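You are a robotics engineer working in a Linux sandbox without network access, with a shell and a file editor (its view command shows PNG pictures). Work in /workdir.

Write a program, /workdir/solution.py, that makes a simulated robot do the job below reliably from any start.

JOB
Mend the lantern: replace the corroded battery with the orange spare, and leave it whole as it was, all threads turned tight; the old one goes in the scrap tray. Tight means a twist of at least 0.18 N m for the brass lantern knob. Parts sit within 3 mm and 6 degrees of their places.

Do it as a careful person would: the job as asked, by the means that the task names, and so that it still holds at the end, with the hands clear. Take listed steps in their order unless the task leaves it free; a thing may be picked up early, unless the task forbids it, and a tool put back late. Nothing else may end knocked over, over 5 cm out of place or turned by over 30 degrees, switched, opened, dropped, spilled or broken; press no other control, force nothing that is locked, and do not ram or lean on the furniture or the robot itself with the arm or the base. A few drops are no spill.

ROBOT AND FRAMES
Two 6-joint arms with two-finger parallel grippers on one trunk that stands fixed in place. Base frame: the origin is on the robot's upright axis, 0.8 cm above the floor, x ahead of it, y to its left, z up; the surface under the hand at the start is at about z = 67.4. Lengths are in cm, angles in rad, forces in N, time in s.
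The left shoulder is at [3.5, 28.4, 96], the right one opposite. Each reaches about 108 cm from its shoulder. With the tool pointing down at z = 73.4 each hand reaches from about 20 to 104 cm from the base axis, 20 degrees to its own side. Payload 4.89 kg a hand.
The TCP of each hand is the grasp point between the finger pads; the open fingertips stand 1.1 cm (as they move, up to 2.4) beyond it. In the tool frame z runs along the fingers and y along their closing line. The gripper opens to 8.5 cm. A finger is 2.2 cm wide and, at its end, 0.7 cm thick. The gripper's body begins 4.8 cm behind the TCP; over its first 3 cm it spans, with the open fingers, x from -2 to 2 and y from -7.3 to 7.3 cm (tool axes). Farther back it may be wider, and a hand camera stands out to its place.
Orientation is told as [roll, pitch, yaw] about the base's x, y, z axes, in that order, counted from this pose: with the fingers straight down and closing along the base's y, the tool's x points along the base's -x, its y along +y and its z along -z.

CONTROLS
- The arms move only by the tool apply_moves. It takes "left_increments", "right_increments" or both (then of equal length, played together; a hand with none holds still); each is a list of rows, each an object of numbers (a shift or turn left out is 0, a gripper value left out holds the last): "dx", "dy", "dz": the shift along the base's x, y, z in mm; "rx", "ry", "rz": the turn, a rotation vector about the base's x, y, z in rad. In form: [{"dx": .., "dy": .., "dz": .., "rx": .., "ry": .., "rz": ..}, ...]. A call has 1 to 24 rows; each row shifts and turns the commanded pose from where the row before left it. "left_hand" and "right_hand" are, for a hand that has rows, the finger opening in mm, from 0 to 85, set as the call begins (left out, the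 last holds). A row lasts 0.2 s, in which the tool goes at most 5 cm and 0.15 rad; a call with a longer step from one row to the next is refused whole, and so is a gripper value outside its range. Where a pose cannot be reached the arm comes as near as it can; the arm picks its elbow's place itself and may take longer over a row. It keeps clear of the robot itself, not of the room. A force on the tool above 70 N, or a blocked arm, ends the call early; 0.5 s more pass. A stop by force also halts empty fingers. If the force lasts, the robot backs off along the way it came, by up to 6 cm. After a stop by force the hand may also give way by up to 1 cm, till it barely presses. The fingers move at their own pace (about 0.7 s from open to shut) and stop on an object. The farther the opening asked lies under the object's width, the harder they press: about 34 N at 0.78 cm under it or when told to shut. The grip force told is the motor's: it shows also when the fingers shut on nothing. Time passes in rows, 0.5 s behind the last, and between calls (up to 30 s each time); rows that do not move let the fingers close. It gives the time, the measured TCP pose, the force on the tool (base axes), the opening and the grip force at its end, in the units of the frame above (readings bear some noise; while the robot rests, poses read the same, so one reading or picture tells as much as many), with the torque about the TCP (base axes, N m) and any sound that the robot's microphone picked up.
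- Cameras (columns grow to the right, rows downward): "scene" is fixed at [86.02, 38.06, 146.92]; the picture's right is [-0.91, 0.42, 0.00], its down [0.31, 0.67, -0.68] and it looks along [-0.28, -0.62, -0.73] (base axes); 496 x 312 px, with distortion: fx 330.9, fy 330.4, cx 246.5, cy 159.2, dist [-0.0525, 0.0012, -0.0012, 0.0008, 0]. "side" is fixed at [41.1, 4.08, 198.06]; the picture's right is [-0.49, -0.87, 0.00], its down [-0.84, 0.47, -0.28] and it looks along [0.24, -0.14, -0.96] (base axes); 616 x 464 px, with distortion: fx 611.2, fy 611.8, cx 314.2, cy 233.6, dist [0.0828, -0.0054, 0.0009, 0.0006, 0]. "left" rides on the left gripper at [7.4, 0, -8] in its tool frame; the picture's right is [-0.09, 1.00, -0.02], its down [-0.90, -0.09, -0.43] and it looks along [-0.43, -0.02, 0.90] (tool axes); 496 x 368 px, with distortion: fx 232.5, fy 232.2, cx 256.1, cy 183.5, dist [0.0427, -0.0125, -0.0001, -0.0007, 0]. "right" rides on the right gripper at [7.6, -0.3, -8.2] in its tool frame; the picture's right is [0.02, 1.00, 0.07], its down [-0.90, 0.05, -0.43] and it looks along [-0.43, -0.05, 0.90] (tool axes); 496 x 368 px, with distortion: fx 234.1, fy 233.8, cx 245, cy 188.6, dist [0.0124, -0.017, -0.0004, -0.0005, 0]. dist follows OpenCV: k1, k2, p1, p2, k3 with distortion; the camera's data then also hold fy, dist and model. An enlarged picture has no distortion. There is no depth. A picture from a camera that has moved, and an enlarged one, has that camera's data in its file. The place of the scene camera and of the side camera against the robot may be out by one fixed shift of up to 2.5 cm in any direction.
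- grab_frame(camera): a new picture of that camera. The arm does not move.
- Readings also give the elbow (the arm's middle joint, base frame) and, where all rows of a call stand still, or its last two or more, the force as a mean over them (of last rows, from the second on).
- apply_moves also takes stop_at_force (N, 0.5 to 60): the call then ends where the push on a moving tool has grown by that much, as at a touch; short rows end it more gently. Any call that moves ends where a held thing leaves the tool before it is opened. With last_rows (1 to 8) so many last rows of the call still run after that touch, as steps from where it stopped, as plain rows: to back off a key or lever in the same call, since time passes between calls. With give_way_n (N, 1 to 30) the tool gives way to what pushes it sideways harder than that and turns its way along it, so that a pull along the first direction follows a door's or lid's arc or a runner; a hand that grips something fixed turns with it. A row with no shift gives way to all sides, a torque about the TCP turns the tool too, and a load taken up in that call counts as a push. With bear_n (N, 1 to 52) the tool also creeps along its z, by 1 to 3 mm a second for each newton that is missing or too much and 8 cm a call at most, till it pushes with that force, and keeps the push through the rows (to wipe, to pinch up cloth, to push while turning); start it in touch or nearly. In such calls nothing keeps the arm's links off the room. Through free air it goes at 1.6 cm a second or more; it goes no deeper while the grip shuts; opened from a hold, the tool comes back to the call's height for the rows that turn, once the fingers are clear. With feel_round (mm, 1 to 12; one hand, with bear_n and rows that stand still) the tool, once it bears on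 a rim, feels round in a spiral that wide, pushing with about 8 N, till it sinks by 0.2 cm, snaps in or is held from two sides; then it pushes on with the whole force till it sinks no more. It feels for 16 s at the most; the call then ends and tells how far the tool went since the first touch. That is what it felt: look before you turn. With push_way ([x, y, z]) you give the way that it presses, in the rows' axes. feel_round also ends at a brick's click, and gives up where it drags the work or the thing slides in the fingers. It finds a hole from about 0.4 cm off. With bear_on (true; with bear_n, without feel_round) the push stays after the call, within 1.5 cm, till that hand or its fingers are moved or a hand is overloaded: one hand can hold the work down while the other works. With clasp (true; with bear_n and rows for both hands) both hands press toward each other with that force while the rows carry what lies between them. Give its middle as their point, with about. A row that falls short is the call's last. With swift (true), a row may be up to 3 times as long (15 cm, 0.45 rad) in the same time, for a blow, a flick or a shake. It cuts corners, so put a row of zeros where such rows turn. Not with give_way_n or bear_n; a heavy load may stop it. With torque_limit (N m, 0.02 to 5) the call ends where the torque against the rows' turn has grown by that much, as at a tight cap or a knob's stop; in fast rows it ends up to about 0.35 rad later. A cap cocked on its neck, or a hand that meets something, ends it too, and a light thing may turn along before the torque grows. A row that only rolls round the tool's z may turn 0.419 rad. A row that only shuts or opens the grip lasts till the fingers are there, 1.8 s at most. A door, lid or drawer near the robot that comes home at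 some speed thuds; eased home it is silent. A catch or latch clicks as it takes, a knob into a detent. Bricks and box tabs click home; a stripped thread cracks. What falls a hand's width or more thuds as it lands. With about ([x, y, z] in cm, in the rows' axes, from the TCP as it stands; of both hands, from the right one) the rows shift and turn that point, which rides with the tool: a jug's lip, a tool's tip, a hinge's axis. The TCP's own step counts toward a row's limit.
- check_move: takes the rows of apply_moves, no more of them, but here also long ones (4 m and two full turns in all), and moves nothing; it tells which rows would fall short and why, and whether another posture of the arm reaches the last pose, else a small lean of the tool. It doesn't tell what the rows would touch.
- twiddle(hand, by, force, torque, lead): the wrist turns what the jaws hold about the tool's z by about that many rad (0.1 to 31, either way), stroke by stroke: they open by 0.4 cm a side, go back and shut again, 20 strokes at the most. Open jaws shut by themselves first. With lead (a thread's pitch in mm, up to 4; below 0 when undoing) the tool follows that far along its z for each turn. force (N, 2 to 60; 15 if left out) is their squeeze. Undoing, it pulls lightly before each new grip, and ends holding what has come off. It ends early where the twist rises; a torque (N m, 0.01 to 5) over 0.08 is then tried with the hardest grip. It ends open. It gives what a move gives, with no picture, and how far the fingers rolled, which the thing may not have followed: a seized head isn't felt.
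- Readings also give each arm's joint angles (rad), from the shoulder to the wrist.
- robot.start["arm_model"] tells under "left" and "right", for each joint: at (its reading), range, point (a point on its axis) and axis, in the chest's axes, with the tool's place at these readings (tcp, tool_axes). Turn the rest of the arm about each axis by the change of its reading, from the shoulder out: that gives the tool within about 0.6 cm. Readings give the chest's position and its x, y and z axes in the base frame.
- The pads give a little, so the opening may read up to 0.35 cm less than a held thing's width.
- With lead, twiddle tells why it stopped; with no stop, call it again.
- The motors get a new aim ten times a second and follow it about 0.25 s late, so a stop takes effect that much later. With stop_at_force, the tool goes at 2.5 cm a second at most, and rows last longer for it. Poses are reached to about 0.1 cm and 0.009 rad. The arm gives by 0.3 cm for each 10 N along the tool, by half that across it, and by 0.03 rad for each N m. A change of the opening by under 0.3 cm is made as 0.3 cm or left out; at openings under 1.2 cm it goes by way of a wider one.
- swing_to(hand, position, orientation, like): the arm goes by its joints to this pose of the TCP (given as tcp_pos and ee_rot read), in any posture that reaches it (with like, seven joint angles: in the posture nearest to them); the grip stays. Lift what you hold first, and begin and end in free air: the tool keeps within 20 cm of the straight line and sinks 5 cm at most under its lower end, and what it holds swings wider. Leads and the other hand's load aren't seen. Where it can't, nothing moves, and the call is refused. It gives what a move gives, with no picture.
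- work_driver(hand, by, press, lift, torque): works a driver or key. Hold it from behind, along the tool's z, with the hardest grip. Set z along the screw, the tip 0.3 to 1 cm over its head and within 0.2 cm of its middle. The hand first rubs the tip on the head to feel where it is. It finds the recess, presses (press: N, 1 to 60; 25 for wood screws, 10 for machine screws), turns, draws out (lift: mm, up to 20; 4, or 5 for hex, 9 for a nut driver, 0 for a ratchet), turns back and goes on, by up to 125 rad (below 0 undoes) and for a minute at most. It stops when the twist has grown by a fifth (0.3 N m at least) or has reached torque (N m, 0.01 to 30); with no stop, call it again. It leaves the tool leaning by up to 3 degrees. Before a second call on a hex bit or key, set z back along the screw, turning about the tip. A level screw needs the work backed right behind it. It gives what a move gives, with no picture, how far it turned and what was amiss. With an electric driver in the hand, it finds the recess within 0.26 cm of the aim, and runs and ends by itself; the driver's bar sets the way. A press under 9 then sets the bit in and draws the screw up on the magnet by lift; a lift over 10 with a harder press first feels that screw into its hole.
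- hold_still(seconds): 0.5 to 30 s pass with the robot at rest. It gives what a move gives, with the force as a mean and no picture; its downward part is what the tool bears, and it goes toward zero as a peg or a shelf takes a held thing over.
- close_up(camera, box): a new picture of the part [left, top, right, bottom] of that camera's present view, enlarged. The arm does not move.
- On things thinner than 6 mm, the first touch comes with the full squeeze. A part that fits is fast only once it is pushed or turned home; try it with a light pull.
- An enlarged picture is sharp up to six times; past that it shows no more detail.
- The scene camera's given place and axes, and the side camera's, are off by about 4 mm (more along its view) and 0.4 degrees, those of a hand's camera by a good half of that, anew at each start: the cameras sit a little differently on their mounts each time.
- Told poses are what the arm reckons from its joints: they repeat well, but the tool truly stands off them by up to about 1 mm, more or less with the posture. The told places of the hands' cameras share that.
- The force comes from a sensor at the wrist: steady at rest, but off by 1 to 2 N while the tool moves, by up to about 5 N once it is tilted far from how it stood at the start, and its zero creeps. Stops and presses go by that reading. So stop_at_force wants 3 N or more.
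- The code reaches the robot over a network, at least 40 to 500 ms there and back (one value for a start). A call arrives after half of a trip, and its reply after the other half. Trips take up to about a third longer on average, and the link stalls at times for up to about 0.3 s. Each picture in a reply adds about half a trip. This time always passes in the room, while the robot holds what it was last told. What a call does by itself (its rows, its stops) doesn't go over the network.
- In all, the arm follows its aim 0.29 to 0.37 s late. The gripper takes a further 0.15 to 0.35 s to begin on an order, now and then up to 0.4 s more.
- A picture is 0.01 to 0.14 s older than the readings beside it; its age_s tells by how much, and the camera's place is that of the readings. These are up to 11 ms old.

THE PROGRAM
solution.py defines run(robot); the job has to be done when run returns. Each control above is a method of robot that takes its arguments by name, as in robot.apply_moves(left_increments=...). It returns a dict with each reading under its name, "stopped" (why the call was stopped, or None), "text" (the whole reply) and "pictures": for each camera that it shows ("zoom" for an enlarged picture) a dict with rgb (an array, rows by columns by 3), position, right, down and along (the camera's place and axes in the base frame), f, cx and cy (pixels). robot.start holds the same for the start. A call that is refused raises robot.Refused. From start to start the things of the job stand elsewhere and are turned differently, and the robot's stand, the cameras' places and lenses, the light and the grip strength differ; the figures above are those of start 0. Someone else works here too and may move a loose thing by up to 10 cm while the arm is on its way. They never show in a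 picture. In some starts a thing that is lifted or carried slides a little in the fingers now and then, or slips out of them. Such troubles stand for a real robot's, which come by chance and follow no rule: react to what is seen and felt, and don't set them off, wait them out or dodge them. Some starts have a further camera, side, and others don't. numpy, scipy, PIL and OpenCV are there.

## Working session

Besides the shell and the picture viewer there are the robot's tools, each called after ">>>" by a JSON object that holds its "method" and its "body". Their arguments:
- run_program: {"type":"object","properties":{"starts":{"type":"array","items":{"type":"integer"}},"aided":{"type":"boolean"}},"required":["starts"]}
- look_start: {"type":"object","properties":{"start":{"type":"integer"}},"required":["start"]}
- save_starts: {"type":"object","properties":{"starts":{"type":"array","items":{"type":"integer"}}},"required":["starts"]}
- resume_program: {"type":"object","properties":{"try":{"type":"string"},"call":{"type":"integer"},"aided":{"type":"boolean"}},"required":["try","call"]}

Start 0 reads:
clock: 0.0
left_tcp_pos: [56.59, 19.08, 99.45]
left_ee_rot: [-0.002, 0.0, 0.0]
left_ft_force: [-0.1, -0.1, -0.1]
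left_wrist_torque: [0.01, -0.01, 0.0]
left_gripper_width: 8.53
left_gripper_force: 0.0
left_joint angles: [0.182, 0.175, 0.0, 1.768, 1.943, 1.569, 0.182]
left_elbow: [13.1, 39.98, 137.89]
right_tcp_pos: [57.26, -42.05, 105.96]
right_ee_rot: [0.0, 0.0, 0.002]
right_ft_force: [0.1, 0.2, -0.3]
right_wrist_torque: [-0.02, 0.02, 0.0]
right_gripper_width: 8.53
right_gripper_force: 0.1
right_joint angles: [-0.267, 0.028, 0.0, 1.758, 1.784, 1.571, -0.267]
right_elbow: [7.28, -41.6, 138.51]
chest position: [0.0, -0.01, 96.0]
chest axes: [[1.0, 0.0004, 0.0], [-0.0004, 1.0, 0.0], [0.0, 0.0, 1.0]]
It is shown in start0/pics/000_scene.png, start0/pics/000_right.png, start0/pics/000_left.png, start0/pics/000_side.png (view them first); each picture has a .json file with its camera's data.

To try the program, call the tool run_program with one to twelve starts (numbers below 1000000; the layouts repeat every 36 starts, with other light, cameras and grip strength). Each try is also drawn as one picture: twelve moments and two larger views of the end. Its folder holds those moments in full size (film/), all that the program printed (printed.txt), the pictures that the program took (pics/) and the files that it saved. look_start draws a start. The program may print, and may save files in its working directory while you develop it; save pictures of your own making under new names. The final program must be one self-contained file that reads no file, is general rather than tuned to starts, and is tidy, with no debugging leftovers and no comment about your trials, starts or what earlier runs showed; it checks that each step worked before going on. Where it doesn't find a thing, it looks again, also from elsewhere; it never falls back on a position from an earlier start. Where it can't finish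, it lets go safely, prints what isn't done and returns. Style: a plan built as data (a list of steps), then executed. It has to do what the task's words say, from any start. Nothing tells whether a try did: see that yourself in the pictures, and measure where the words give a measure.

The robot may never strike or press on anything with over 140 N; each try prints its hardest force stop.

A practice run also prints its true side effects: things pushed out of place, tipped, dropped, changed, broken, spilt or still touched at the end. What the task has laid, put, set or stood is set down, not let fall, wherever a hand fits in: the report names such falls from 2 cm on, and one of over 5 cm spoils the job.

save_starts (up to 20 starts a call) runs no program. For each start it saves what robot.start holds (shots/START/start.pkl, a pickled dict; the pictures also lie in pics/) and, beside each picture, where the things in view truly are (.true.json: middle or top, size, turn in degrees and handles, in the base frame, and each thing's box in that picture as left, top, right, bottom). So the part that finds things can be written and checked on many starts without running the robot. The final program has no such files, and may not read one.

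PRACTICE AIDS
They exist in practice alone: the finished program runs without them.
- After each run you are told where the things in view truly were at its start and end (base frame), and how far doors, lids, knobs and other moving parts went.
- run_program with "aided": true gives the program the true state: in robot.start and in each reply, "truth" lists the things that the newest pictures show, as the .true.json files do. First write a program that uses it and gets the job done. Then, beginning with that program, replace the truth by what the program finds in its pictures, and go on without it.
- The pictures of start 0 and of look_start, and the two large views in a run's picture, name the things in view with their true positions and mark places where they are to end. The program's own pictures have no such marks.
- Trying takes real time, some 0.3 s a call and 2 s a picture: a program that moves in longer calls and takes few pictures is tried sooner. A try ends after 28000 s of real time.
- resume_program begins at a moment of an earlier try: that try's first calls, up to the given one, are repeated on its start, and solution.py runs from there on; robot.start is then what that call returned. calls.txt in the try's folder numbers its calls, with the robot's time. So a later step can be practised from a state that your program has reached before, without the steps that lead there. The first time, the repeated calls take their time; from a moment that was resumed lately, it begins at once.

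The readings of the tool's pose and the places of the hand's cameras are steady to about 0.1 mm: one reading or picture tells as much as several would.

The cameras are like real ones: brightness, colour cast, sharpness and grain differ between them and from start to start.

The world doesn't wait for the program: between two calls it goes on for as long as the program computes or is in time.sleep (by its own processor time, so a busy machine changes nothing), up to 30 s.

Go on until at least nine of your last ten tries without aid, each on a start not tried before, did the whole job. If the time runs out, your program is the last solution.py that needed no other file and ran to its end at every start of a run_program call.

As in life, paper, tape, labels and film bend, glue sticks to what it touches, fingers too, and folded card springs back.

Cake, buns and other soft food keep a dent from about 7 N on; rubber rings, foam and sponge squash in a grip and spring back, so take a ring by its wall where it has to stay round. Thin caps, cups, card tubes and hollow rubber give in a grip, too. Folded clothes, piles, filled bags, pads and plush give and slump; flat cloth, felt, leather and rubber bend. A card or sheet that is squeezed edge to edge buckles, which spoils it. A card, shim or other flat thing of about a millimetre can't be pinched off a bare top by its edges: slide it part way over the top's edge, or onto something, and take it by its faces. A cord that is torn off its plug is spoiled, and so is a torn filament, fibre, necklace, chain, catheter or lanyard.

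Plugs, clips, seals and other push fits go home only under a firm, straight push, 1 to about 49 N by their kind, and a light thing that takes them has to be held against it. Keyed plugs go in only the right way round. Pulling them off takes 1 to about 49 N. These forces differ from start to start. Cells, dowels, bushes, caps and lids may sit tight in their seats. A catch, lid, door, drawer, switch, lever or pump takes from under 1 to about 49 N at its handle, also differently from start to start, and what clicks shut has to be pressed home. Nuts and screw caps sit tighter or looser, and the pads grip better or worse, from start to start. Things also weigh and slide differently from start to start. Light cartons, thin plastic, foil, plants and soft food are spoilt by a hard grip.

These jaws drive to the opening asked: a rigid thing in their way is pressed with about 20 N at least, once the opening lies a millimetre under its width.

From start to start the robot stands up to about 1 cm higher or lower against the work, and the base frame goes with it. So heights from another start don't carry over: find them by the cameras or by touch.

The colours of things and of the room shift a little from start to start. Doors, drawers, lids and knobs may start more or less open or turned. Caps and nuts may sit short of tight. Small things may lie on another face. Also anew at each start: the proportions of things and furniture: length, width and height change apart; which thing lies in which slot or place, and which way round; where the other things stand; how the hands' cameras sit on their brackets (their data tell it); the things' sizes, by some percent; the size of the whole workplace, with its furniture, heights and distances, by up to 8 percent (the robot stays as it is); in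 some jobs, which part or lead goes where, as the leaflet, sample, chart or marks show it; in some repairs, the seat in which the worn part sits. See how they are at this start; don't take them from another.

```bash
cd /workdir && ls -laR . | head -50 && cat start0/pics/*.json && nproc && python3 -c "import cv2,scipy,numpy;print(cv2.__version__,scipy.__version__,numpy.__version__)"
```

```text
.:
total 16
drwxr-xr-x  4 agent agent 4096 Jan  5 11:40 .
drwxr-xr-x 22 root  root  4096 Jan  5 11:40 ..
drwxr-xr-x  2 agent agent 4096 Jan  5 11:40 pics
drwxr-xr-x  3 agent agent 4096 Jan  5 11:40 start0

./pics:
total 8
drwxr-xr-x 2 agent agent 4096 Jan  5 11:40 .
drwxr-xr-x 4 agent agent 4096 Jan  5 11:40 ..

./start0:
total 12
drwxr-xr-x 3 agent agent 4096 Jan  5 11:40 .
drwxr-xr-x 4 agent agent 4096 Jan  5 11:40 ..
drwxr-xr-x 2 agent agent 4096 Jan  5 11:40 pics

./start0/pics:
total 1156
drwxr-xr-x 2 agent agent   4096 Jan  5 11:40 .
drwxr-xr-x 3 agent agent   4096 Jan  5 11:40 ..
-rw-r--r-- 1 agent agent    277 Jan  1  1970 000_left.json
-rw-r--r-- 1 agent agent 245811 Jan  1  1970 000_left.png
-rw-r--r-- 1 agent agent    276 Jan  1  1970 000_right.json
-rw-r--r-- 1 agent agent 242254 Jan  1  1970 000_right.png
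-rw-r--r-- 1 agent agent    275 Jan  1  1970 000_scene.json
-rw-r--r-- 1 agent agent 222043 Jan  1  1970 000_scene.png
-rw-r--r-- 1 agent agent    269 Jan  1  1970 000_side.json
-rw-r--r-- 1 agent agent 435043 Jan  1  1970 000_side.png
{"position": [49.18, 19.05, 107.41], "right": [0.0903, 0.9958, 0.0171], "down": [0.8986, -0.0888, 0.4298], "along": [0.4296, -0.0235, -0.9028], "f": 232.5, "cx": 256.1, "cy": 183.5, "fy": 232.2, "dist": [0.0427, -0.0125, -0.0001, -0.0007, 0], "model": "radial", "age_s": 0.028}{"position": [49.7, -42.37, 114.2], "right": [-0.0199, 0.9976, -0.0662], "down": [0.9028, 0.0464, 0.4275], "along": [0.4295, -0.0513, -0.9016], "f": 234.1, "cx": 245.0, "cy": 188.6, "fy": 233.8, "dist": [0.0124, -0.017, -0.0004, -0.0005, 0], "model": "radial", "age_s": 0.042}{"position": [86.02, 38.06, 146.92], "right": [-0.9079, 0.4191, 0.0], "down": [0.3076, 0.6663, -0.6793], "along": [-0.2847, -0.6167, -0.7339], "f": 330.9, "cx": 246.5, "cy": 159.2, "fy": 330.4, "dist": [-0.0525, 0.0012, -0.0012, 0.0008, 0], "model": "radial", "age_s": 0.024}{"position": [41.1, 4.08, 198.06], "right": [-0.4918, -0.8707, 0.0], "down": [-0.8359, 0.4721, -0.28], "along": [0.2438, -0.1377, -0.96], "f": 611.2, "cx": 314.2, "cy": 233.6, "fy": 611.8, "dist": [0.0828, -0.0054, 0.0009, 0.0006, 0], "model": "radial", "age_s": 0.042}2
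4.12.0 1.16.1 2.3.5
```

View /workdir/start0/pics/000_scene.png

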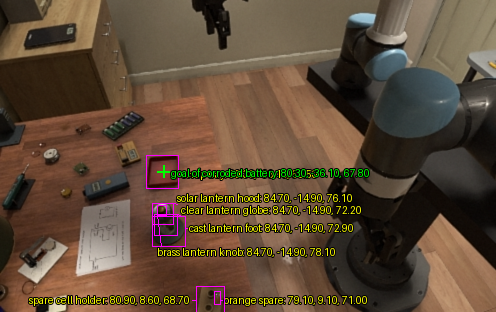

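View /workdir/start0/pics/000_right.png

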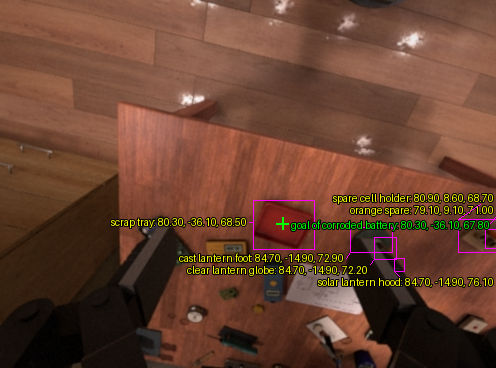

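View /workdir/start0/pics/000_left.png

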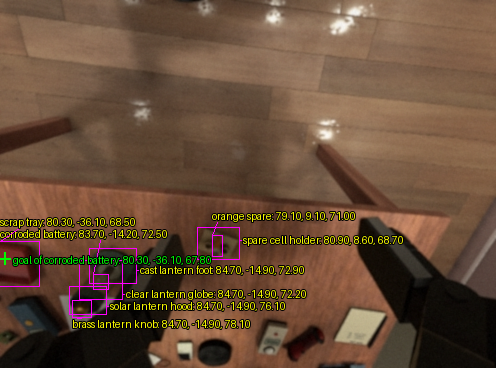

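View /workdir/start0/pics/000_side.png

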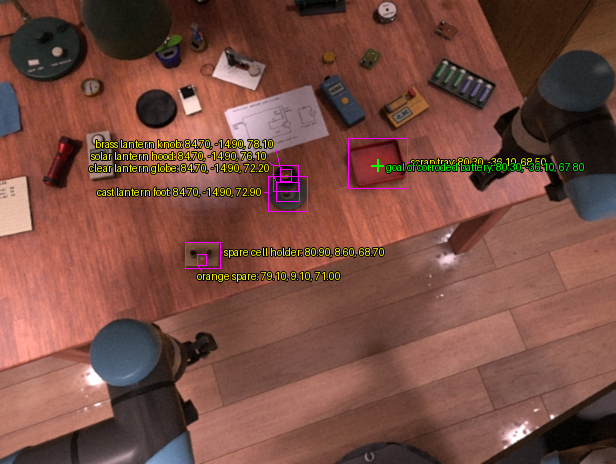

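>>> {"method": "save_starts", "body": {"starts": [0,1,2,3,4,5,6,7,8,9,10,11,12,13,14,15,16,17,18,19]}}

```text
shots/0: start.pkl, pics/000_scene.true.json, pics/000_right.true.json, pics/000_left.true.json, pics/000_side.true.json
shots/1: start.pkl, pics/000_scene.true.json, pics/000_right.true.json, pics/000_left.true.json, pics/000_side.true.json
shots/2: start.pkl, pics/000_scene.true.json, pics/000_right.true.json, pics/000_left.true.json, pics/000_side.true.json
shots/3: start.pkl, pics/000_scene.true.json, pics/000_right.true.json, pics/000_left.true.json, pics/000_side.true.json
shots/4: start.pkl, pics/000_scene.true.json, pics/000_right.true.json, pics/000_left.true.json, pics/000_side.true.json
shots/5: start.pkl, pics/000_scene.true.json, pics/000_right.true.json, pics/000_left.true.json, pics/000_side.true.json
shots/6: start.pkl, pics/000_scene.true.json, pics/000_right.true.json, pics/000_left.true.json, pics/000_side.true.json
shots/7: start.pkl, pics/000_scene.true.json, pics/000_right.true.json, pics/000_left.true.json, pics/000_side.true.json
shots/8: start.pkl, pics/000_scene.true.json, pics/000_right.true.json, pics/000_left.true.json, pics/000_side.true.json
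shots/9: start.pkl, pics/000_scene.true.json, pics/000_right.true.json, pics/000_left.true.json, pics/000_side.true.json
shots/10: start.pkl, pics/000_scene.true.json, pics/000_right.true.json, pics/000_left.true.json, pics/000_side.true.json
shots/11: start.pkl, pics/000_scene.true.json, pics/000_right.true.json, pics/000_left.true.json, pics/000_side.true.json
shots/12: start.pkl, pics/000_scene.true.json, pics/000_right.true.json, pics/000_left.true.json, pics/000_side.true.json
shots/13: start.pkl, pics/000_scene.true.json, pics/000_right.true.json, pics/000_left.true.json, pics/000_side.true.json
shots/14: start.pkl, pics/000_scene.true.json, pics/000_right.true.json, pics/000_left.true.json, pics/000_side.true.json
shots/15: start.pkl, pics/000_scene.true.json, pics/000_right.true.json, pics/000_left.true.json, pics/000_side.true.json
shots/16: start.pkl, pics/000_scene.true.json, pics/000_right.true.json, pics/000_left.true.json, pics/000_side.true.json
shots/17: start.pkl, pics/000_scene.true.json, pics/000_right.true.json, pics/000_left.true.json, pics/000_side.true.json
shots/18: start.pkl, pics/000_scene.true.json, pics/000_right.true.json, pics/000_left.true.json, pics/000_side.true.json
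shots/19: start.pkl, pics/000_scene.true.json, pics/000_right.true.json, pics/000_left.true.json, pics/000_side.true.json
```

```bash
cd /workdir && ls shots/0/pics && for c in scene side left right; do cat shots/0/pics/000_$c.true.json; echo; echo; done; python3 -c "
import pickle
d=pickle.load(open('shots/0/start.pkl','rb'))
for k,v in d.items():
    if k=='pictures':
        for c,p in v.items(): print(c,{a:(b if a!='rgb' else b.shape) for a,b in p.items()})
    else: print(k,repr(v))
"
```

```text
000_left.json
000_left.png
000_left.true.json
000_right.json
000_right.png
000_right.true.json
000_scene.json
000_scene.png
000_scene.true.json
000_side.json
000_side.png
000_side.true.json
{"time_s": 0.0, "things": [{"name": "cast lantern foot", "centre": [84.7, -14.9, 72.9], "size": [9.0, 9.0, 11.0], "yaw": -37.0, "tilt": 0, "foot_top_z": [67.4, 78.4], "box": [152, 216, 185, 246]}, {"name": "clear lantern globe", "centre": [84.7, -14.9, 72.2], "size": [5.1, 5.1, 6.8], "yaw": -37.0, "tilt": 0, "foot_top_z": [68.8, 75.6], "box": [154, 214, 177, 235]}, {"name": "solar lantern hood", "centre": [84.7, -14.9, 76.1], "size": [5.2, 5.1, 2.1], "yaw": -37.0, "tilt": 0, "foot_top_z": [75.0, 77.1], "box": [152, 203, 173, 224]}, {"name": "orange spare", "centre": [79.1, 9.1, 71.0], "size": [1.3, 1.2, 4.9], "yaw": 138.0, "tilt": 0, "foot_top_z": [68.6, 73.5], "box": [214, 291, 220, 304]}, {"name": "brass lantern knob", "centre": [84.7, -14.9, 78.1], "size": [2.2, 2.2, 1.9], "yaw": 175.0, "tilt": 0, "foot_top_z": [77.2, 79.1], "box": [157, 205, 166, 215]}, {"name": "corroded battery", "centre": [83.7, -14.2, 72.5], "size": [1.3, 1.2, 4.9], "yaw": -37.0, "tilt": 0, "foot_top_z": [70.0, 74.9]}, {"name": "scrap", "top": [80.3, -36.1, 67.8], "size": [11.2, 9.0], "yaw": -107.0}, {"name": "spare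 cell holder", "centre": [80.9, 8.6, 68.7], "size": [7.2, 5.4, 2.5], "yaw": -120.0, "tilt": 0, "foot_top_z": [67.4, 69.9], "box": [196, 286, 224, 320]}, {"name": "scrap tray", "centre": [80.3, -36.1, 68.5], "size": [11.7, 9.6, 2.2], "yaw": -107.0, "tilt": 0, "foot_top_z": [67.4, 69.6], "box": [146, 155, 178, 188]}]}

{"time_s": 0.0, "things": [{"name": "cast lantern foot", "centre": [84.7, -14.9, 72.9], "size": [9.0, 9.0, 11.0], "yaw": -37.0, "tilt": 0, "foot_top_z": [67.4, 78.4], "box": [268, 176, 307, 211]}, {"name": "clear lantern globe", "centre": [84.7, -14.9, 72.2], "size": [5.1, 5.1, 6.8], "yaw": -37.0, "tilt": 0, "foot_top_z": [68.8, 75.6], "box": [276, 182, 299, 201]}, {"name": "solar lantern hood", "centre": [84.7, -14.9, 76.1], "size": [5.2, 5.1, 2.1], "yaw": -37.0, "tilt": 0, "foot_top_z": [75.0, 77.1], "box": [273, 165, 298, 191]}, {"name": "orange spare", "centre": [79.1, 9.1, 71.0], "size": [1.3, 1.2, 4.9], "yaw": 138.0, "tilt": 0, "foot_top_z": [68.6, 73.5], "box": [197, 254, 206, 265]}, {"name": "brass lantern knob", "centre": [84.7, -14.9, 78.1], "size": [2.2, 2.2, 1.9], "yaw": 175.0, "tilt": 0, "foot_top_z": [77.2, 79.1], "box": [280, 169, 291, 181]}, {"name": "corroded battery", "centre": [83.7, -14.2, 72.5], "size": [1.3, 1.2, 4.9], "yaw": -37.0, "tilt": 0, "foot_top_z": [70.0, 74.9]}, {"name": "scrap", "top": [80.3, -36.1, 67.8], "size": [11.2, 9.0], "yaw": -107.0}, {"name": "spare cell holder", "centre": [80.9, 8.6, 68.7], "size": [7.2, 5.4, 2.5], "yaw": -120.0, "tilt": 0, "foot_top_z": [67.4, 69.9], "box": [185, 242, 220, 268]}, {"name": "scrap tray", "centre": [80.3, -36.1, 68.5], "size": [11.7, 9.6, 2.2], "yaw": -107.0, "tilt": 0, "foot_top_z": [67.4, 69.6], "box": [348, 138, 407, 188]}]}

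{"time_s": 0.0, "things": [{"name": "cast lantern foot", "centre": [84.7, -14.9, 72.9], "size": [9.0, 9.0, 11.0], "yaw": -37.0, "tilt": 0, "foot_top_z": [67.4, 78.4], "box": [89, 248, 136, 283]}, {"name": "clear lantern globe", "centre": [84.7, -14.9, 72.2], "size": [5.1, 5.1, 6.8], "yaw": -37.0, "tilt": 0, "foot_top_z": [68.8, 75.6], "box": [79, 260, 122, 299]}, {"name": "solar lantern hood", "centre": [84.7, -14.9, 76.1], "size": [5.2, 5.1, 2.1], "yaw": -37.0, "tilt": 0, "foot_top_z": [75.0, 77.1], "box": [69, 286, 106, 314]}, {"name": "orange spare", "centre": [79.1, 9.1, 71.0], "size": [1.3, 1.2, 4.9], "yaw": 138.0, "tilt": 0, "foot_top_z": [68.6, 73.5], "box": [212, 235, 222, 256]}, {"name": "brass lantern knob", "centre": [84.7, -14.9, 78.1], "size": [2.2, 2.2, 1.9], "yaw": 175.0, "tilt": 0, "foot_top_z": [77.2, 79.1], "box": [72, 300, 91, 317]}, {"name": "corroded battery", "centre": [83.7, -14.2, 72.5], "size": [1.3, 1.2, 4.9], "yaw": -37.0, "tilt": 0, "foot_top_z": [70.0, 74.9], "box": [93, 274, 108, 289]}, {"name": "scrap", "top": [80.3, -36.1, 67.8], "size": [11.2, 9.0], "yaw": -107.0}, {"name": "spare cell holder", "centre": [80.9, 8.6, 68.7], "size": [7.2, 5.4, 2.5], "yaw": -120.0, "tilt": 0, "foot_top_z": [67.4, 69.9], "box": [197, 227, 239, 259]}, {"name": "scrap tray", "centre": [80.3, -36.1, 68.5], "size": [11.7, 9.6, 2.2], "yaw": -107.0, "tilt": 0, "foot_top_z": [67.4, 69.6], "box": [-1, 241, 39, 286]}]}

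{"time_s": 0.0, "things": [{"name": "cast lantern foot", "centre": [84.7, -14.9, 72.9], "size": [9.0, 9.0, 11.0], "yaw": -37.0, "tilt": 0, "foot_top_z": [67.4, 78.4], "box": [350, 227, 392, 252]}, {"name": "clear lantern globe", "centre": [84.7, -14.9, 72.2], "size": [5.1, 5.1, 6.8], "yaw": -37.0, "tilt": 0, "foot_top_z": [68.8, 75.6], "box": [374, 237, 396, 259]}, {"name": "solar lantern hood", "centre": [84.7, -14.9, 76.1], "size": [5.2, 5.1, 2.1], "yaw": -37.0, "tilt": 0, "foot_top_z": [75.0, 77.1], "box": [394, 258, 404, 271]}, {"name": "orange spare", "centre": [79.1, 9.1, 71.0], "size": [1.3, 1.2, 4.9], "yaw": 138.0, "tilt": 0, "foot_top_z": [68.6, 73.5], "box": [485, 229, 507, 248]}, {"name": "brass lantern knob", "centre": [84.7, -14.9, 78.1], "size": [2.2, 2.2, 1.9], "yaw": 175.0, "tilt": 0, "foot_top_z": [77.2, 79.1]}, {"name": "corroded battery", "centre": [83.7, -14.2, 72.5], "size": [1.3, 1.2, 4.9], "yaw": -37.0, "tilt": 0, "foot_top_z": [70.0, 74.9]}, {"name": "scrap", "top": [80.3, -36.1, 67.8], "size": [11.2, 9.0], "yaw": -107.0}, {"name": "spare cell holder", "centre": [80.9, 8.6, 68.7], "size": [7.2, 5.4, 2.5], "yaw": -120.0, "tilt": 0, "foot_top_z": [67.4, 69.9], "box": [458, 219, 503, 252]}, {"name": "scrap tray", "centre": [80.3, -36.1, 68.5], "size": [11.7, 9.6, 2.2], "yaw": -107.0, "tilt": 0, "foot_top_z": [67.4, 69.6], "box": [253, 200, 314, 249]}]}

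stopped None
text 'clock: 0.0\nleft_tcp_pos: [56.59, 19.08, 99.45]\nleft_ee_rot: [-0.002, 0.0, 0.0]\nleft_ft_force: [-0.1, -0.1, -0.1]\nleft_wrist_torque: [0.01, -0.01, 0.0]\nleft_gripper_width: 8.53\nleft_gripper_force: 0.0\nleft_joint angles: [0.182, 0.175, 0.0, 1.768, 1.943, 1.569, 0.182]\nleft_elbow: [13.1, 39.98, 137.89]\nright_tcp_pos: [57.26, -42.05, 105.96]\nright_ee_rot: [0.0, 0.0, 0.002]\nright_ft_force: [0.1, 0.2, -0.3]\nright_wrist_torque: [-0.02, 0.02, 0.0]\nright_gripper_width: 8.53\nright_gripper_force: 0.1\nright_joint angles: [-0.267, 0.028, 0.0, 1.758, 1.784, 1.571, -0.267]\nright_elbow: [7.28, -41.6, 138.51]\nchest position: [0.0, -0.01, 96.0]\nchest axes: [[1.0, 0.0004, 0.0], [-0.0004, 1.0, 0.0], [0.0, 0.0, 1.0]]'
clock 0.0
left_tcp_pos [56.59, 19.08, 99.45]
left_ee_rot [-0.002, 0.0, 0.0]
left_ft_force [-0.1, -0.1, -0.1]
left_wrist_torque [0.01, -0.01, 0.0]
left_gripper_width 8.53
left_gripper_force 0.0
left_joint angles [0.182, 0.175, 0.0, 1.768, 1.943, 1.569, 0.182]
left_elbow [13.1, 39.98, 137.89]
right_tcp_pos [57.26, -42.05, 105.96]
right_ee_rot [0.0, 0.0, 0.002]
right_ft_force [0.1, 0.2, -0.3]
right_wrist_torque [-0.02, 0.02, 0.0]
right_gripper_width 8.53
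right_gripper_force 0.1
right_joint angles [-0.267, 0.028, 0.0, 1.758, 1.784, 1.571, -0.267]
right_elbow [7.28, -41.6, 138.51]
chest position [0.0, -0.01, 96.0]
chest axes [[1.0, 0.0004, 0.0], [-0.0004, 1.0, 0.0], [0.0, 0.0, 1.0]]
scene {'position': array([ 86.02,  38.06, 146.92]), 'right': array([-0.9079,  0.4191,  0.    ]), 'down': array([ 0.3076,  0.6663, -0.6793]), 'along': array([-0.2847, -0.6167, -0.7339]), 'f': 330.9, 'cx': 246.5, 'cy': 159.2, 'fy': 330.4, 'dist': array([-0.0525,  0.0012, -0.0012,  0.0008,  0.    ]), 'model': 'radial', 'age_s': 0.024, 'rgb': (312, 496, 3)}
right {'position': array([ 49.7 , -42.37, 114.2 ]), 'right': array([-0.0199,  0.9976, -0.0662]), 'down': array([0.9028, 0.0464, 0.4275]), 'along': array([ 0.4295, -0.0513, -0.9016]), 'f': 234.1, 'cx': 245.0, 'cy': 188.6, 'fy': 233.8, 'dist': array([ 0.0124, -0.017 , -0.0004, -0.0005,  0.    ]), 'model': 'radial', 'age_s': 0.042, 'rgb': (368, 496, 3)}
left {'position': array([ 49.18,  19.05, 107.41]), 'right': array([0.0903, 0.9958, 0.0171]), 'down': array([ 0.8986, -0.0888,  0.4298]), 'along': array([ 0.4296, -0.0235, -0.9028]), 'f': 232.5, 'cx': 256.1, 'cy': 183.5, 'fy': 232.2, 'dist': array([ 0.0427, -0.0125, -0.0001, -0.0007,  0.    ]), 'model': 'radial', 'age_s': 0.028, 'rgb': (368, 496, 3)}
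side {'position': array([ 41.1 ,   4.08, 198.06]), 'right': array([-0.4918, -0.8707,  0.    ]), 'down': array([-0.8359,  0.4721, -0.28  ]), 'along': array([ 0.2438, -0.1377, -0.96  ]), 'f': 611.2, 'cx': 314.2, 'cy': 233.6, 'fy': 611.8, 'dist': array([ 0.0828, -0.0054,  0.0009,  0.0006,  0.    ]), 'model': 'radial', 'age_s': 0.042, 'rgb': (464, 616, 3)}
arm_model {'left': {'at': [0.18151, 0.17401, 0.00017, 1.76749, 1.94238, 1.5694, 0.18186], 'range': [[-2.96706, 2.96706], [-1.65806, 1.95477], [0.0, 0.0], [0.03491, 2.86234], [-1.15192, 4.76475], [-2.96706, 2.96706], [-3.05433, 3.05433]], 'point': [[6.0, 42.0, 0.0], [3.51, 28.43, 0.0], [3.51, 28.43, 0.0], [13.11, 39.98, 41.86], [49.05, 33.39, 27.65], [46.76, 20.9, 27.65], [56.6, 19.08, 17.66]], 'axis': [[0.0, 0.0, -1.0], [0.1805, 0.9836, 0.0], [0.0, 0.0, 0.0], [0.1805, 0.9836, 0.0], [-0.1805, -0.9836, 0.0], [0.9836, -0.1805, 0.0008], [-0.0006, 0.0015, 1.0]], 'slides': [False, False, False, False, False, False, False], 'tcp': [56.61, 19.06, 3.46], 'tool_axes': [[-1.0, -0.0004, -0.0006], [-0.0004, 1.0, -0.0015], [0.0006, -0.0015, -1.0]]}, 'right': {'at': [-0.26634, 0.02758, 0.0, 1.7572, 1.78442, 1.57045, -0.26686], 'range': [[-2.96706, 2.96706], [-1.65806, 1.95477], [0.0, 0.0], [0.03491, 2.86234], [-1.15192, 4.76475], [-2.96706, 2.96706], [-3.05433, 3.05433]], 'point': [[6.0, -42.0, 0.0], [9.63, -28.69, 0.0], [9.63, -28.69, 0.0], [7.31, -41.63, 42.48], [44.27, -51.71, 34.16], [47.61, -39.46, 34.16], [57.26, -42.09, 24.16]], 'axis': [[0.0, 0.0, 1.0], [0.2631, 0.9648, 0.0], [0.0, 0.0, 0.0], [0.2631, 0.9648, 0.0], [-0.2631, -0.9648, 0.0], [-0.9648, 0.2631, 0.0003], [-0.0002, 0.0004, -1.0]], 'slides': [False, False, False, False, False, False, False], 'tcp': [57.25, -42.08, 9.95], 'tool_axes': [[-1.0, -0.0005, 0.0002], [-0.0005,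 1.0, 0.0004], [-0.0002, 0.0004, -1.0]]}}
```

```bash
cd /workdir && cat > summ.py <<'E'
import json,pickle,glob,sys,os
for s in sorted(int(x) for x in os.listdir('shots')):
    d=pickle.load(open(f'shots/{s}/start.pkl','rb'))
    T={}
    for f in glob.glob(f'shots/{s}/pics/*.true.json'):
        for t in json.load(open(f))['things']: T[t['name']]=t
    print('==',s,list(d['pictures']),d['left_tcp_pos'],d['right_tcp_pos'],d['chest position'], 'scene',d['pictures']['scene']['position'],d['pictures']['scene']['rgb'].shape)
    for n in sorted(T):
        t=T[n]; print('   ',n,t.get('centre',t.get('top')),t['size'],t['yaw'],t.get('tilt'),t.get('foot_top_z'))
E
python3 summ.py
```

```text
== 0 ['scene', 'right', 'left', 'side'] [56.59, 19.08, 99.45] [57.26, -42.05, 105.96] [0.0, -0.01, 96.0] scene [ 86.02  38.06 146.92] (312, 496, 3)
    brass lantern knob [84.7, -14.9, 78.1] [2.2, 2.2, 1.9] 175.0 0 [77.2, 79.1]
    cast lantern foot [84.7, -14.9, 72.9] [9.0, 9.0, 11.0] -37.0 0 [67.4, 78.4]
    clear lantern globe [84.7, -14.9, 72.2] [5.1, 5.1, 6.8] -37.0 0 [68.8, 75.6]
    corroded battery [83.7, -14.2, 72.5] [1.3, 1.2, 4.9] -37.0 0 [70.0, 74.9]
    orange spare [79.1, 9.1, 71.0] [1.3, 1.2, 4.9] 138.0 0 [68.6, 73.5]
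    scrap [80.3, -36.1, 67.8] [11.2, 9.0] -107.0 None None
    scrap tray [80.3, -36.1, 68.5] [11.7, 9.6, 2.2] -107.0 0 [67.4, 69.6]
    solar lantern hood [84.7, -14.9, 76.1] [5.2, 5.1, 2.1] -37.0 0 [75.0, 77.1]
    spare cell holder [80.9, 8.6, 68.7] [7.2, 5.4, 2.5] -120.0 0 [67.4, 69.9]
== 1 ['scene', 'right', 'left', 'side'] [65.52, 4.57, 99.42] [53.93, -40.63, 106.34] [0.01, 0.02, 96.01] scene [124.53 -10.73 145.09] (312, 496, 3)
    brass lantern knob [78.2, -23.3, 78.7] [2.2, 2.2, 1.8] -100.0 0 [77.8, 79.6]
    cast lantern foot [78.2, -23.3, 73.6] [9.2, 9.2, 10.7] -148.0 0 [68.3, 78.9]
    clear lantern globe [78.2, -23.3, 72.9] [5.2, 5.2, 6.6] -148.0 0 [69.6, 76.2]
    corroded battery [79.2, -22.6, 73.2] [1.3, 1.3, 4.7] -148.0 0 [70.8, 75.6]
    orange spare [80.6, 2.9, 71.8] [1.3, 1.3, 4.7] -107.0 0 [69.4, 74.1]
    scrap [74.8, -46.3, 68.6] [11.3, 8.6] -104.0 None None
    scrap tray [74.8, -46.3, 69.3] [11.8, 9.2, 2.2] -104.0 0 [68.2, 70.4]
    solar lantern hood [78.2, -23.3, 76.7] [5.4, 5.2, 2.1] -148.0 0 [75.6, 77.7]
    spare cell holder [79.3, 5.4, 69.5] [7.4, 5.5, 2.5] -92.0 0 [68.3, 70.7]
== 2 ['scene', 'right', 'left', 'side'] [56.37, 32.46, 103.18] [71.03, -29.73, 101.48] [-0.01, 0.0, 96.0] scene [ 84.57  64.91 144.64] (312, 496, 3)
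    battery tester [103.5, -32.5, 72.0] [9.1, 5.7, 2.5] -81.0 0 [70.7, 73.2]
    brass lantern knob [81.4, 5.7, 80.8] [2.2, 2.2, 1.8] -87.0 0 [79.9, 81.7]
    cast lantern foot [81.4, 5.7, 75.9] [9.3, 9.3, 10.4] -87.0 0 [70.7, 81.1]
    clear lantern globe [81.4, 5.7, 75.2] [5.2, 5.2, 6.5] -87.0 0 [72.0, 78.5]
    corroded battery [81.4, 7.0, 75.5] [1.3, 1.3, 4.6] -87.0 0 [73.2, 77.8]
    orange spare [87.8, 23.3, 74.1] [1.3, 1.3, 4.6] -80.0 0 [71.8, 76.4]
    scrap [88.9, -26.4, 71.1] [11.7, 8.6] -97.0 None None
    scrap tray [88.9, -26.4, 71.8] [12.3, 9.1, 2.2] -97.0 0 [70.7, 72.9]
    solar lantern hood [81.4, 5.7, 78.9] [5.4, 5.3, 2.0] -87.0 0 [77.9, 79.9]Traceback (most recent call last):
  File "/workdir/summ.py", line 9, in <module>
    t=T[n]; print('   ',n,t.get('centre',t.get('top')),t['size'],t['yaw'],t.get('tilt'),t.get('foot_top_z'))
                                                       ~^^^^^^^^
KeyError: 'size'
```

```bash
cd /workdir && cat > summ.py <<'E'
import json,pickle,glob,sys,os
for s in sorted(int(x) for x in os.listdir('shots')):
    d=pickle.load(open(f'shots/{s}/start.pkl','rb'))
    T={}
    for f in glob.glob(f'shots/{s}/pics/*.true.json'):
        for t in json.load(open(f))['things']:
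            if 'size' in t or t['name'] not in T: T[t['name']]=t
    print('==',s,'side' in d['pictures'],d['left_tcp_pos'],d['right_tcp_pos'], 'scene',d['pictures']['scene']['position'], [n for n in T if n not in ('brass lantern knob','cast lantern foot','clear lantern globe','corroded battery','orange spare','scrap','scrap tray','solar lantern hood','spare cell holder')])
    for n in ('cast lantern foot','orange spare','spare cell holder','scrap tray'):
        t=T.get(n)
        if t: print('   ',n[-6:],t.get('centre',t.get('top')),t.get('size'),t.get('yaw'),end=';')
    print()
E
python3 summ.py
```

```text
== 0 True [56.59, 19.08, 99.45] [57.26, -42.05, 105.96] scene [ 86.02  38.06 146.92] []
    n foot [84.7, -14.9, 72.9] [9.0, 9.0, 11.0] -37.0;     spare [79.1, 9.1, 71.0] [1.3, 1.2, 4.9] 138.0;    holder [80.9, 8.6, 68.7] [7.2, 5.4, 2.5] -120.0;    p tray [80.3, -36.1, 68.5] [11.7, 9.6, 2.2] -107.0;
== 1 True [65.52, 4.57, 99.42] [53.93, -40.63, 106.34] scene [124.53 -10.73 145.09] []
    n foot [78.2, -23.3, 73.6] [9.2, 9.2, 10.7] -148.0;     spare [80.6, 2.9, 71.8] [1.3, 1.3, 4.7] -107.0;    holder [79.3, 5.4, 69.5] [7.4, 5.5, 2.5] -92.0;    p tray [74.8, -46.3, 69.3] [11.8, 9.2, 2.2] -104.0;
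== 2 True [56.37, 32.46, 103.18] [71.03, -29.73, 101.48] scene [ 84.57  64.91 144.64] ['battery tester', 'tester jaw']
    n foot [81.4, 5.7, 75.9] [9.3, 9.3, 10.4] -87.0;     spare [87.8, 23.3, 74.1] [1.3, 1.3, 4.6] -80.0;    p tray [88.9, -26.4, 71.8] [12.3, 9.1, 2.2] -97.0;
== 3 True [57.15, 49.82, 104.4] [66.37, -6.35, 96.37] scene [109.71  71.75 142.76] []
    n foot [79.9, 34.5, 72.9] [9.1, 9.1, 10.1] -77.0;     spare [78.5, 49.1, 71.2] [1.3, 1.3, 4.5] -29.0;    holder [76.7, 51.5, 69.0] [7.2, 5.4, 2.3] -95.0;    p tray [91.6, 6.6, 68.9] [11.3, 8.9, 2.1] -68.0;
== 4 True [62.78, 36.13, 92.5] [64.32, -6.43, 98.21] scene [ 67.85  75.23 131.29] []
    n foot [92.3, 20.8, 69.0] [9.2, 9.2, 10.0] -15.0;     spare [90.0, 37.9, 67.2] [1.3, 1.3, 4.5] 27.0;    holder [88.0, 40.9, 65.1] [7.4, 5.5, 2.3] -87.0;
== 5 True [46.03, 43.84, 92.99] [56.02, -1.65, 100.08] scene [ 58.69  78.93 141.74] []
    n foot [73.4, 37.9, 69.8] [8.9, 8.9, 10.0] -69.0;     spare [70.0, 50.2, 68.1] [1.3, 1.2, 4.4] 34.0;    holder [69.7, 50.0, 66.0] [7.1, 5.3, 2.3] -59.0;
== 6 True [67.32, 35.59, 96.65] [56.89, -22.31, 95.68] scene [134.17 -11.63 137.35] ['light meter']
    n foot [81.0, 6.0, 71.1] [9.2, 9.2, 9.9] -133.0;     spare [78.5, 19.0, 69.4] [1.3, 1.3, 4.4] 32.0;    holder [80.1, 19.3, 67.3] [7.4, 5.5, 2.3] -106.0;    p tray [79.7, -23.8, 67.2] [11.5, 9.0, 2.2] -99.0;
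== 7 True [60.46, 15.11, 95.57] [63.68, -33.57, 98.53] scene [ 98.51  47.6  136.01] ['battery']
    n foot [83.0, -8.9, 72.1] [9.2, 9.2, 9.9] -63.0;     spare [86.3, 13.8, 70.4] [1.3, 1.3, 4.4] 77.0;    holder [86.8, 15.4, 68.3] [7.3, 5.5, 2.3] -108.0;    p tray [82.5, -36.3, 68.3] [11.4, 9.2, 2.1] -69.0;
== 8 True [57.79, 26.08, 106.19] [62.69, -17.85, 103.1] scene [ 71.68  80.57 172.65] []
    n foot [86.2, 6.5, 73.3] [8.8, 8.8, 10.7] -85.0;     spare [82.0, 30.7, 71.4] [1.3, 1.2, 4.7] 147.0;    p tray [88.2, -9.0, 69.0] [11.8, 9.0, 2.2] -94.0;
== 9 True [62.84, 19.22, 108.13] [59.77, -29.51, 110.88] scene [ 84.64  57.2  136.28] []
    n foot [85.9, -2.2, 78.0] [9.1, 9.1, 10.8] -98.0;     spare [93.8, 11.1, 76.1] [1.3, 1.3, 4.8] 165.0;
== 10 True [47.36, 44.02, 96.67] [56.02, 0.31, 103.82] scene [ 69.9   81.41 142.14] []
    n foot [81.1, 29.9, 72.6] [8.6, 8.6, 10.0] -135.0;     spare [80.4, 42.8, 70.8] [1.2, 1.2, 4.5] -113.0;    holder [79.5, 44.1, 68.7] [6.9, 5.2, 2.3] -111.0;
== 11 True [53.89, 15.52, 101.77] [63.93, -44.17, 108.05] scene [ 87.26  33.21 147.46] []
    n foot [78.5, -15.4, 74.5] [9.0, 9.0, 10.7] -116.0;     spare [82.9, 10.9, 72.6] [1.3, 1.2, 4.7] -30.0;    holder [83.8, 14.0, 70.3] [7.2, 5.4, 2.5] -85.0;    p tray [77.7, -28.9, 70.2] [11.9, 9.3, 2.1] -83.0;
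== 12 True [64.78, 43.57, 108.12] [59.93, -19.2, 101.77] scene [ 74.72  70.16 149.67] ['battery', 'light meter', 'red flashlight']
    n foot [81.0, 10.1, 78.0] [9.0, 9.0, 10.9] -114.0;     spare [74.9, 34.2, 76.1] [1.3, 1.2, 4.8] 4.0;    holder [76.4, 34.0, 73.8] [7.2, 5.4, 2.5] -82.0;    p tray [72.7, -12.8, 73.7] [11.8, 9.5, 2.3] -112.0;
== 13 True [49.86, 36.49, 101.13] [54.02, -14.99, 101.48] scene [ 85.24 100.58 163.54] []
    n foot [75.9, 13.1, 72.6] [9.1, 9.1, 10.5] -59.0;     spare [80.0, 34.4, 70.8] [1.3, 1.3, 4.6] 163.0;    holder [78.5, 36.7, 68.5] [7.3, 5.5, 2.4] -102.0;
== 14 True [54.96, 11.18, 102.46] [61.29, -43.63, 103.04] scene [ 88.58  32.28 153.38] []
    n foot [92.4, -17.9, 75.0] [9.4, 9.4, 10.6] -86.0;     spare [97.7, 11.0, 73.1] [1.3, 1.3, 4.7] -43.0;    p tray [86.7, -35.3, 70.8] [12.1, 9.2, 2.2] -95.0;
== 15 True [67.33, 27.55, 103.78] [54.28, -13.94, 100.11] scene [ 81.24  51.66 156.66] ['light meter power button']
    n foot [80.2, 7.4, 75.8] [8.9, 8.9, 10.2] -74.0;     spare [84.2, 21.2, 74.0] [1.3, 1.2, 4.5] -43.0;    holder [85.8, 24.0, 71.9] [7.1, 5.3, 2.4] -76.0;
== 16 True [57.11, 19.94, 104.87] [55.24, -38.8, 100.7] scene [ 96.31  54.6  134.74] []
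    n foot [86.5, -9.1, 74.0] [8.8, 8.8, 10.0] -117.0;     spare [93.1, 10.6, 72.3] [1.3, 1.2, 4.5] -93.0;
== 17 True [57.34, 45.24, 105.87] [55.87, -4.51, 101.85] scene [ 88.11  76.96 141.55] []
    n foot [79.2, 26.1, 75.7] [9.1, 9.1, 10.4] -71.0;     spare [70.5, 43.9, 73.9] [1.3, 1.3, 4.6] -107.0;    holder [69.8, 45.5, 71.7] [7.3, 5.5, 2.4] -67.0;    p tray [81.6, -3.6, 71.6] [11.9, 9.3, 2.3] -60.0;
== 18 True [68.87, 33.39, 97.44] [69.59, -20.11, 96.32] scene [124.13  10.67 135.49] ['light meter power button', 'light meter', 'tachometer button', 'red flashlight', 'black plastic cover', 'optical tachometer', 'battery tester']
    n foot [75.0, 6.0, 69.5] [8.6, 8.6, 9.8] -135.0;     spare [69.4, 31.5, 67.8] [1.2, 1.2, 4.4] 173.0;    holder [69.1, 33.1, 65.7] [6.9, 5.2, 2.3] -81.0;    p tray [76.8, -14.2, 65.6] [11.9, 9.0, 2.1] -65.0;
== 19 True [60.76, 43.58, 101.73] [64.52, -10.53, 97.22] scene [120.17  92.84 157.52] []
    n foot [89.3, 17.5, 68.8] [9.1, 9.1, 9.8] -135.0;     spare [78.9, 40.8, 67.1] [1.3, 1.3, 4.3] -105.0;    holder [78.7, 42.5, 65.0] [7.3, 5.4, 2.2] -82.0;    p tray [87.8, -4.6, 64.9] [11.3, 8.9, 2.1] -97.0;
```

```bash
cd /workdir && cat > mont.py <<'E'
import sys,cv2,numpy as np
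def mont(ims,cols,out,labels=None):
    h=max(i.shape[0] for i in ims); w=max(i.shape[1] for i in ims)
    rows=(len(ims)+cols-1)//cols
    M=np.zeros((rows*h,cols*w,3),np.uint8)
    for k,i in enumerate(ims):
        i=i.copy()
        if labels: cv2.putText(i,str(labels[k]),(4,16),0,0.55,(0,255,255),1,cv2.LINE_AA)
        M[k//cols*h:k//cols*h+i.shape[0],k%cols*w:k%cols*w+i.shape[1]]=i
    cv2.imwrite(out,M)
if __name__=='__main__':
    out=sys.argv[1]; cols=int(sys.argv[2]); fs=sys.argv[3:]
    mont([cv2.imread(f) for f in fs],cols,out,[f[-30:] for f in fs])
E
mkdir -p v; python3 mont.py v/a.png 4 $(for s in $(seq 0 15); do echo shots/$s/pics/000_scene.png; done)
```

```text
(no output)
```

View /workdir/v/a.png

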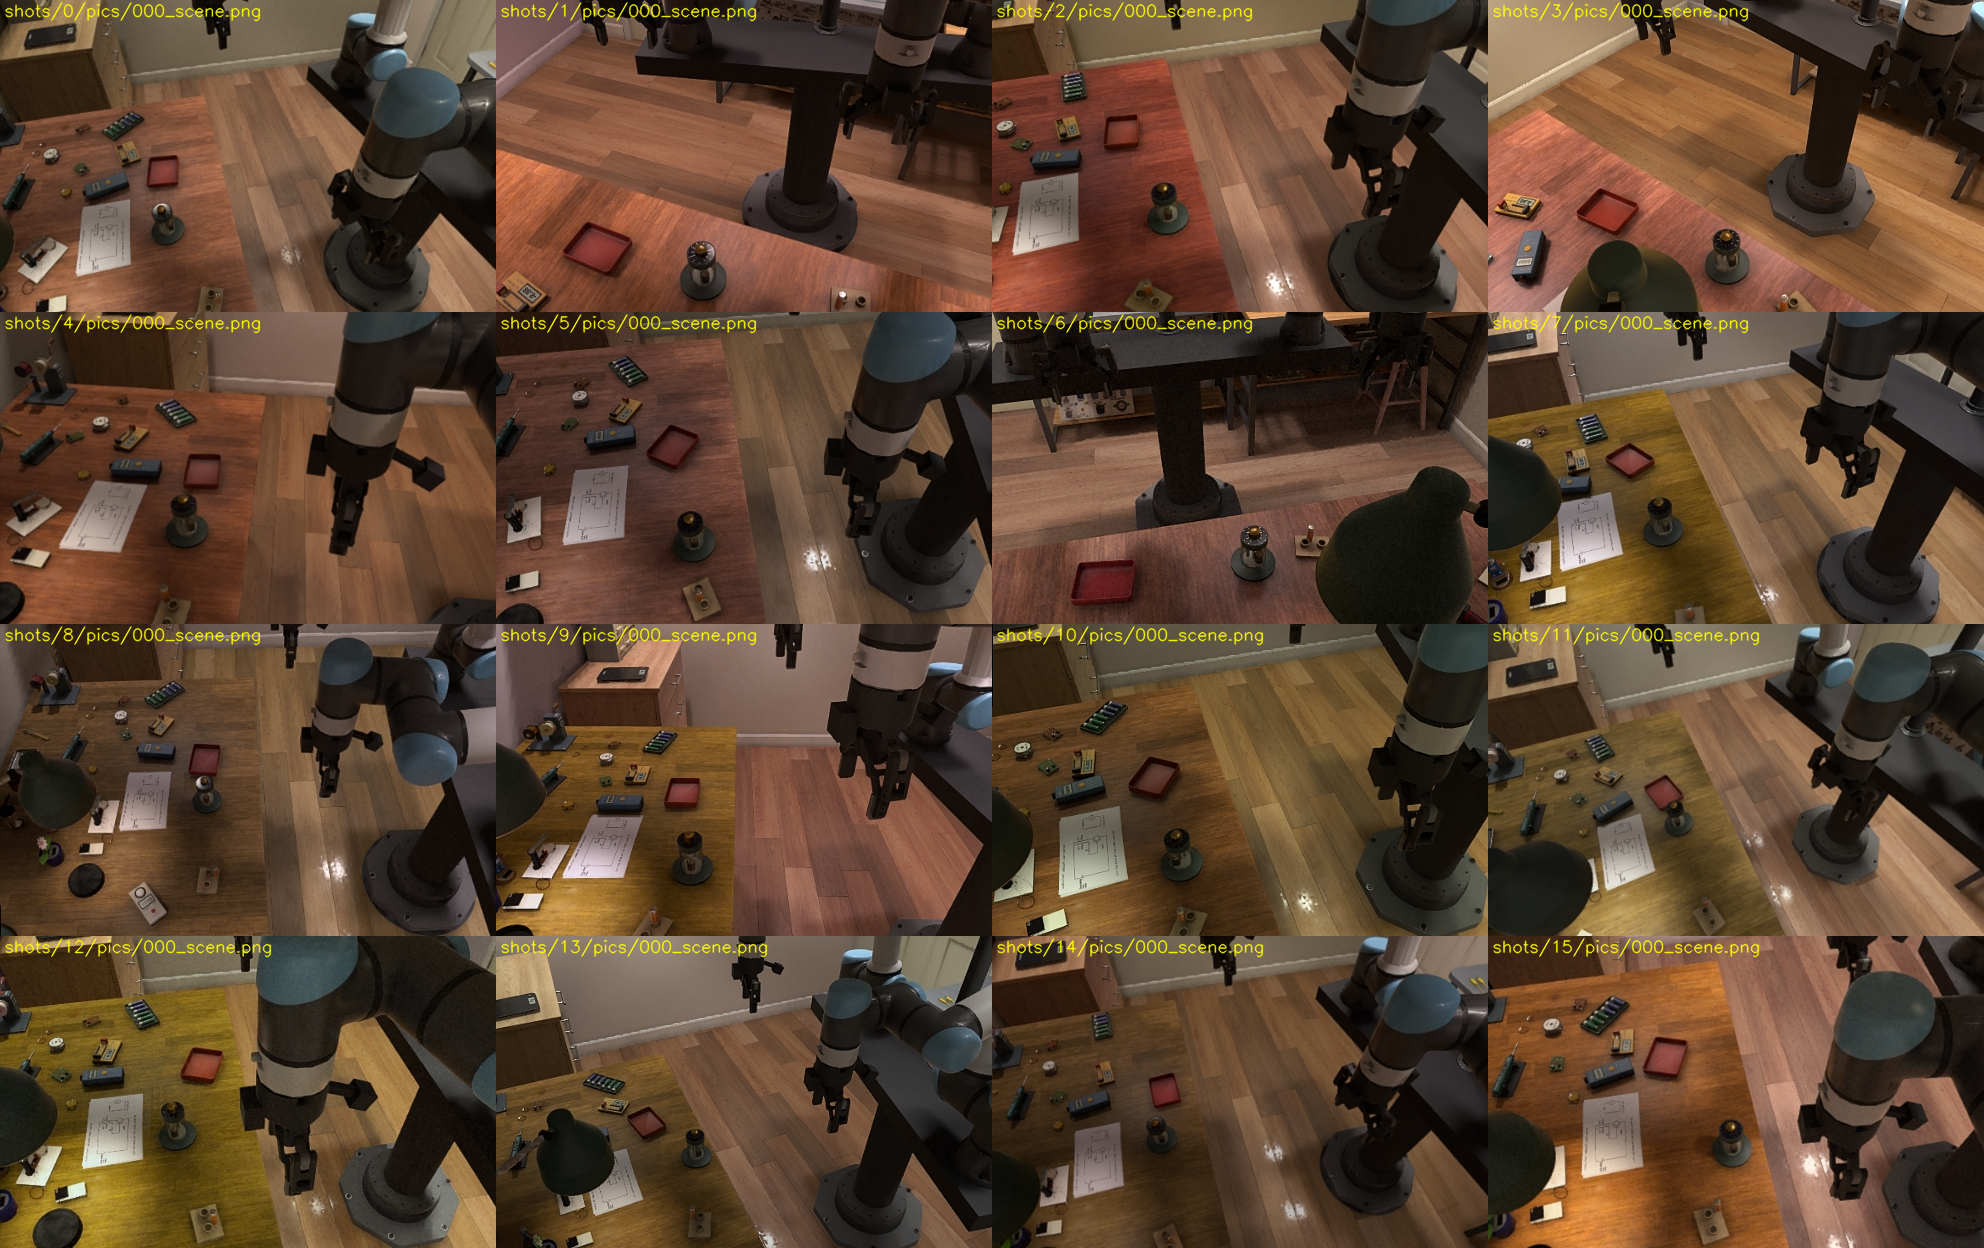

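```bash
cd /workdir && python3 mont.py v/a.png 3 $(for s in $(seq 1 9); do echo shots/$s/pics/000_side.png; done)
```

```text
(no output)
```

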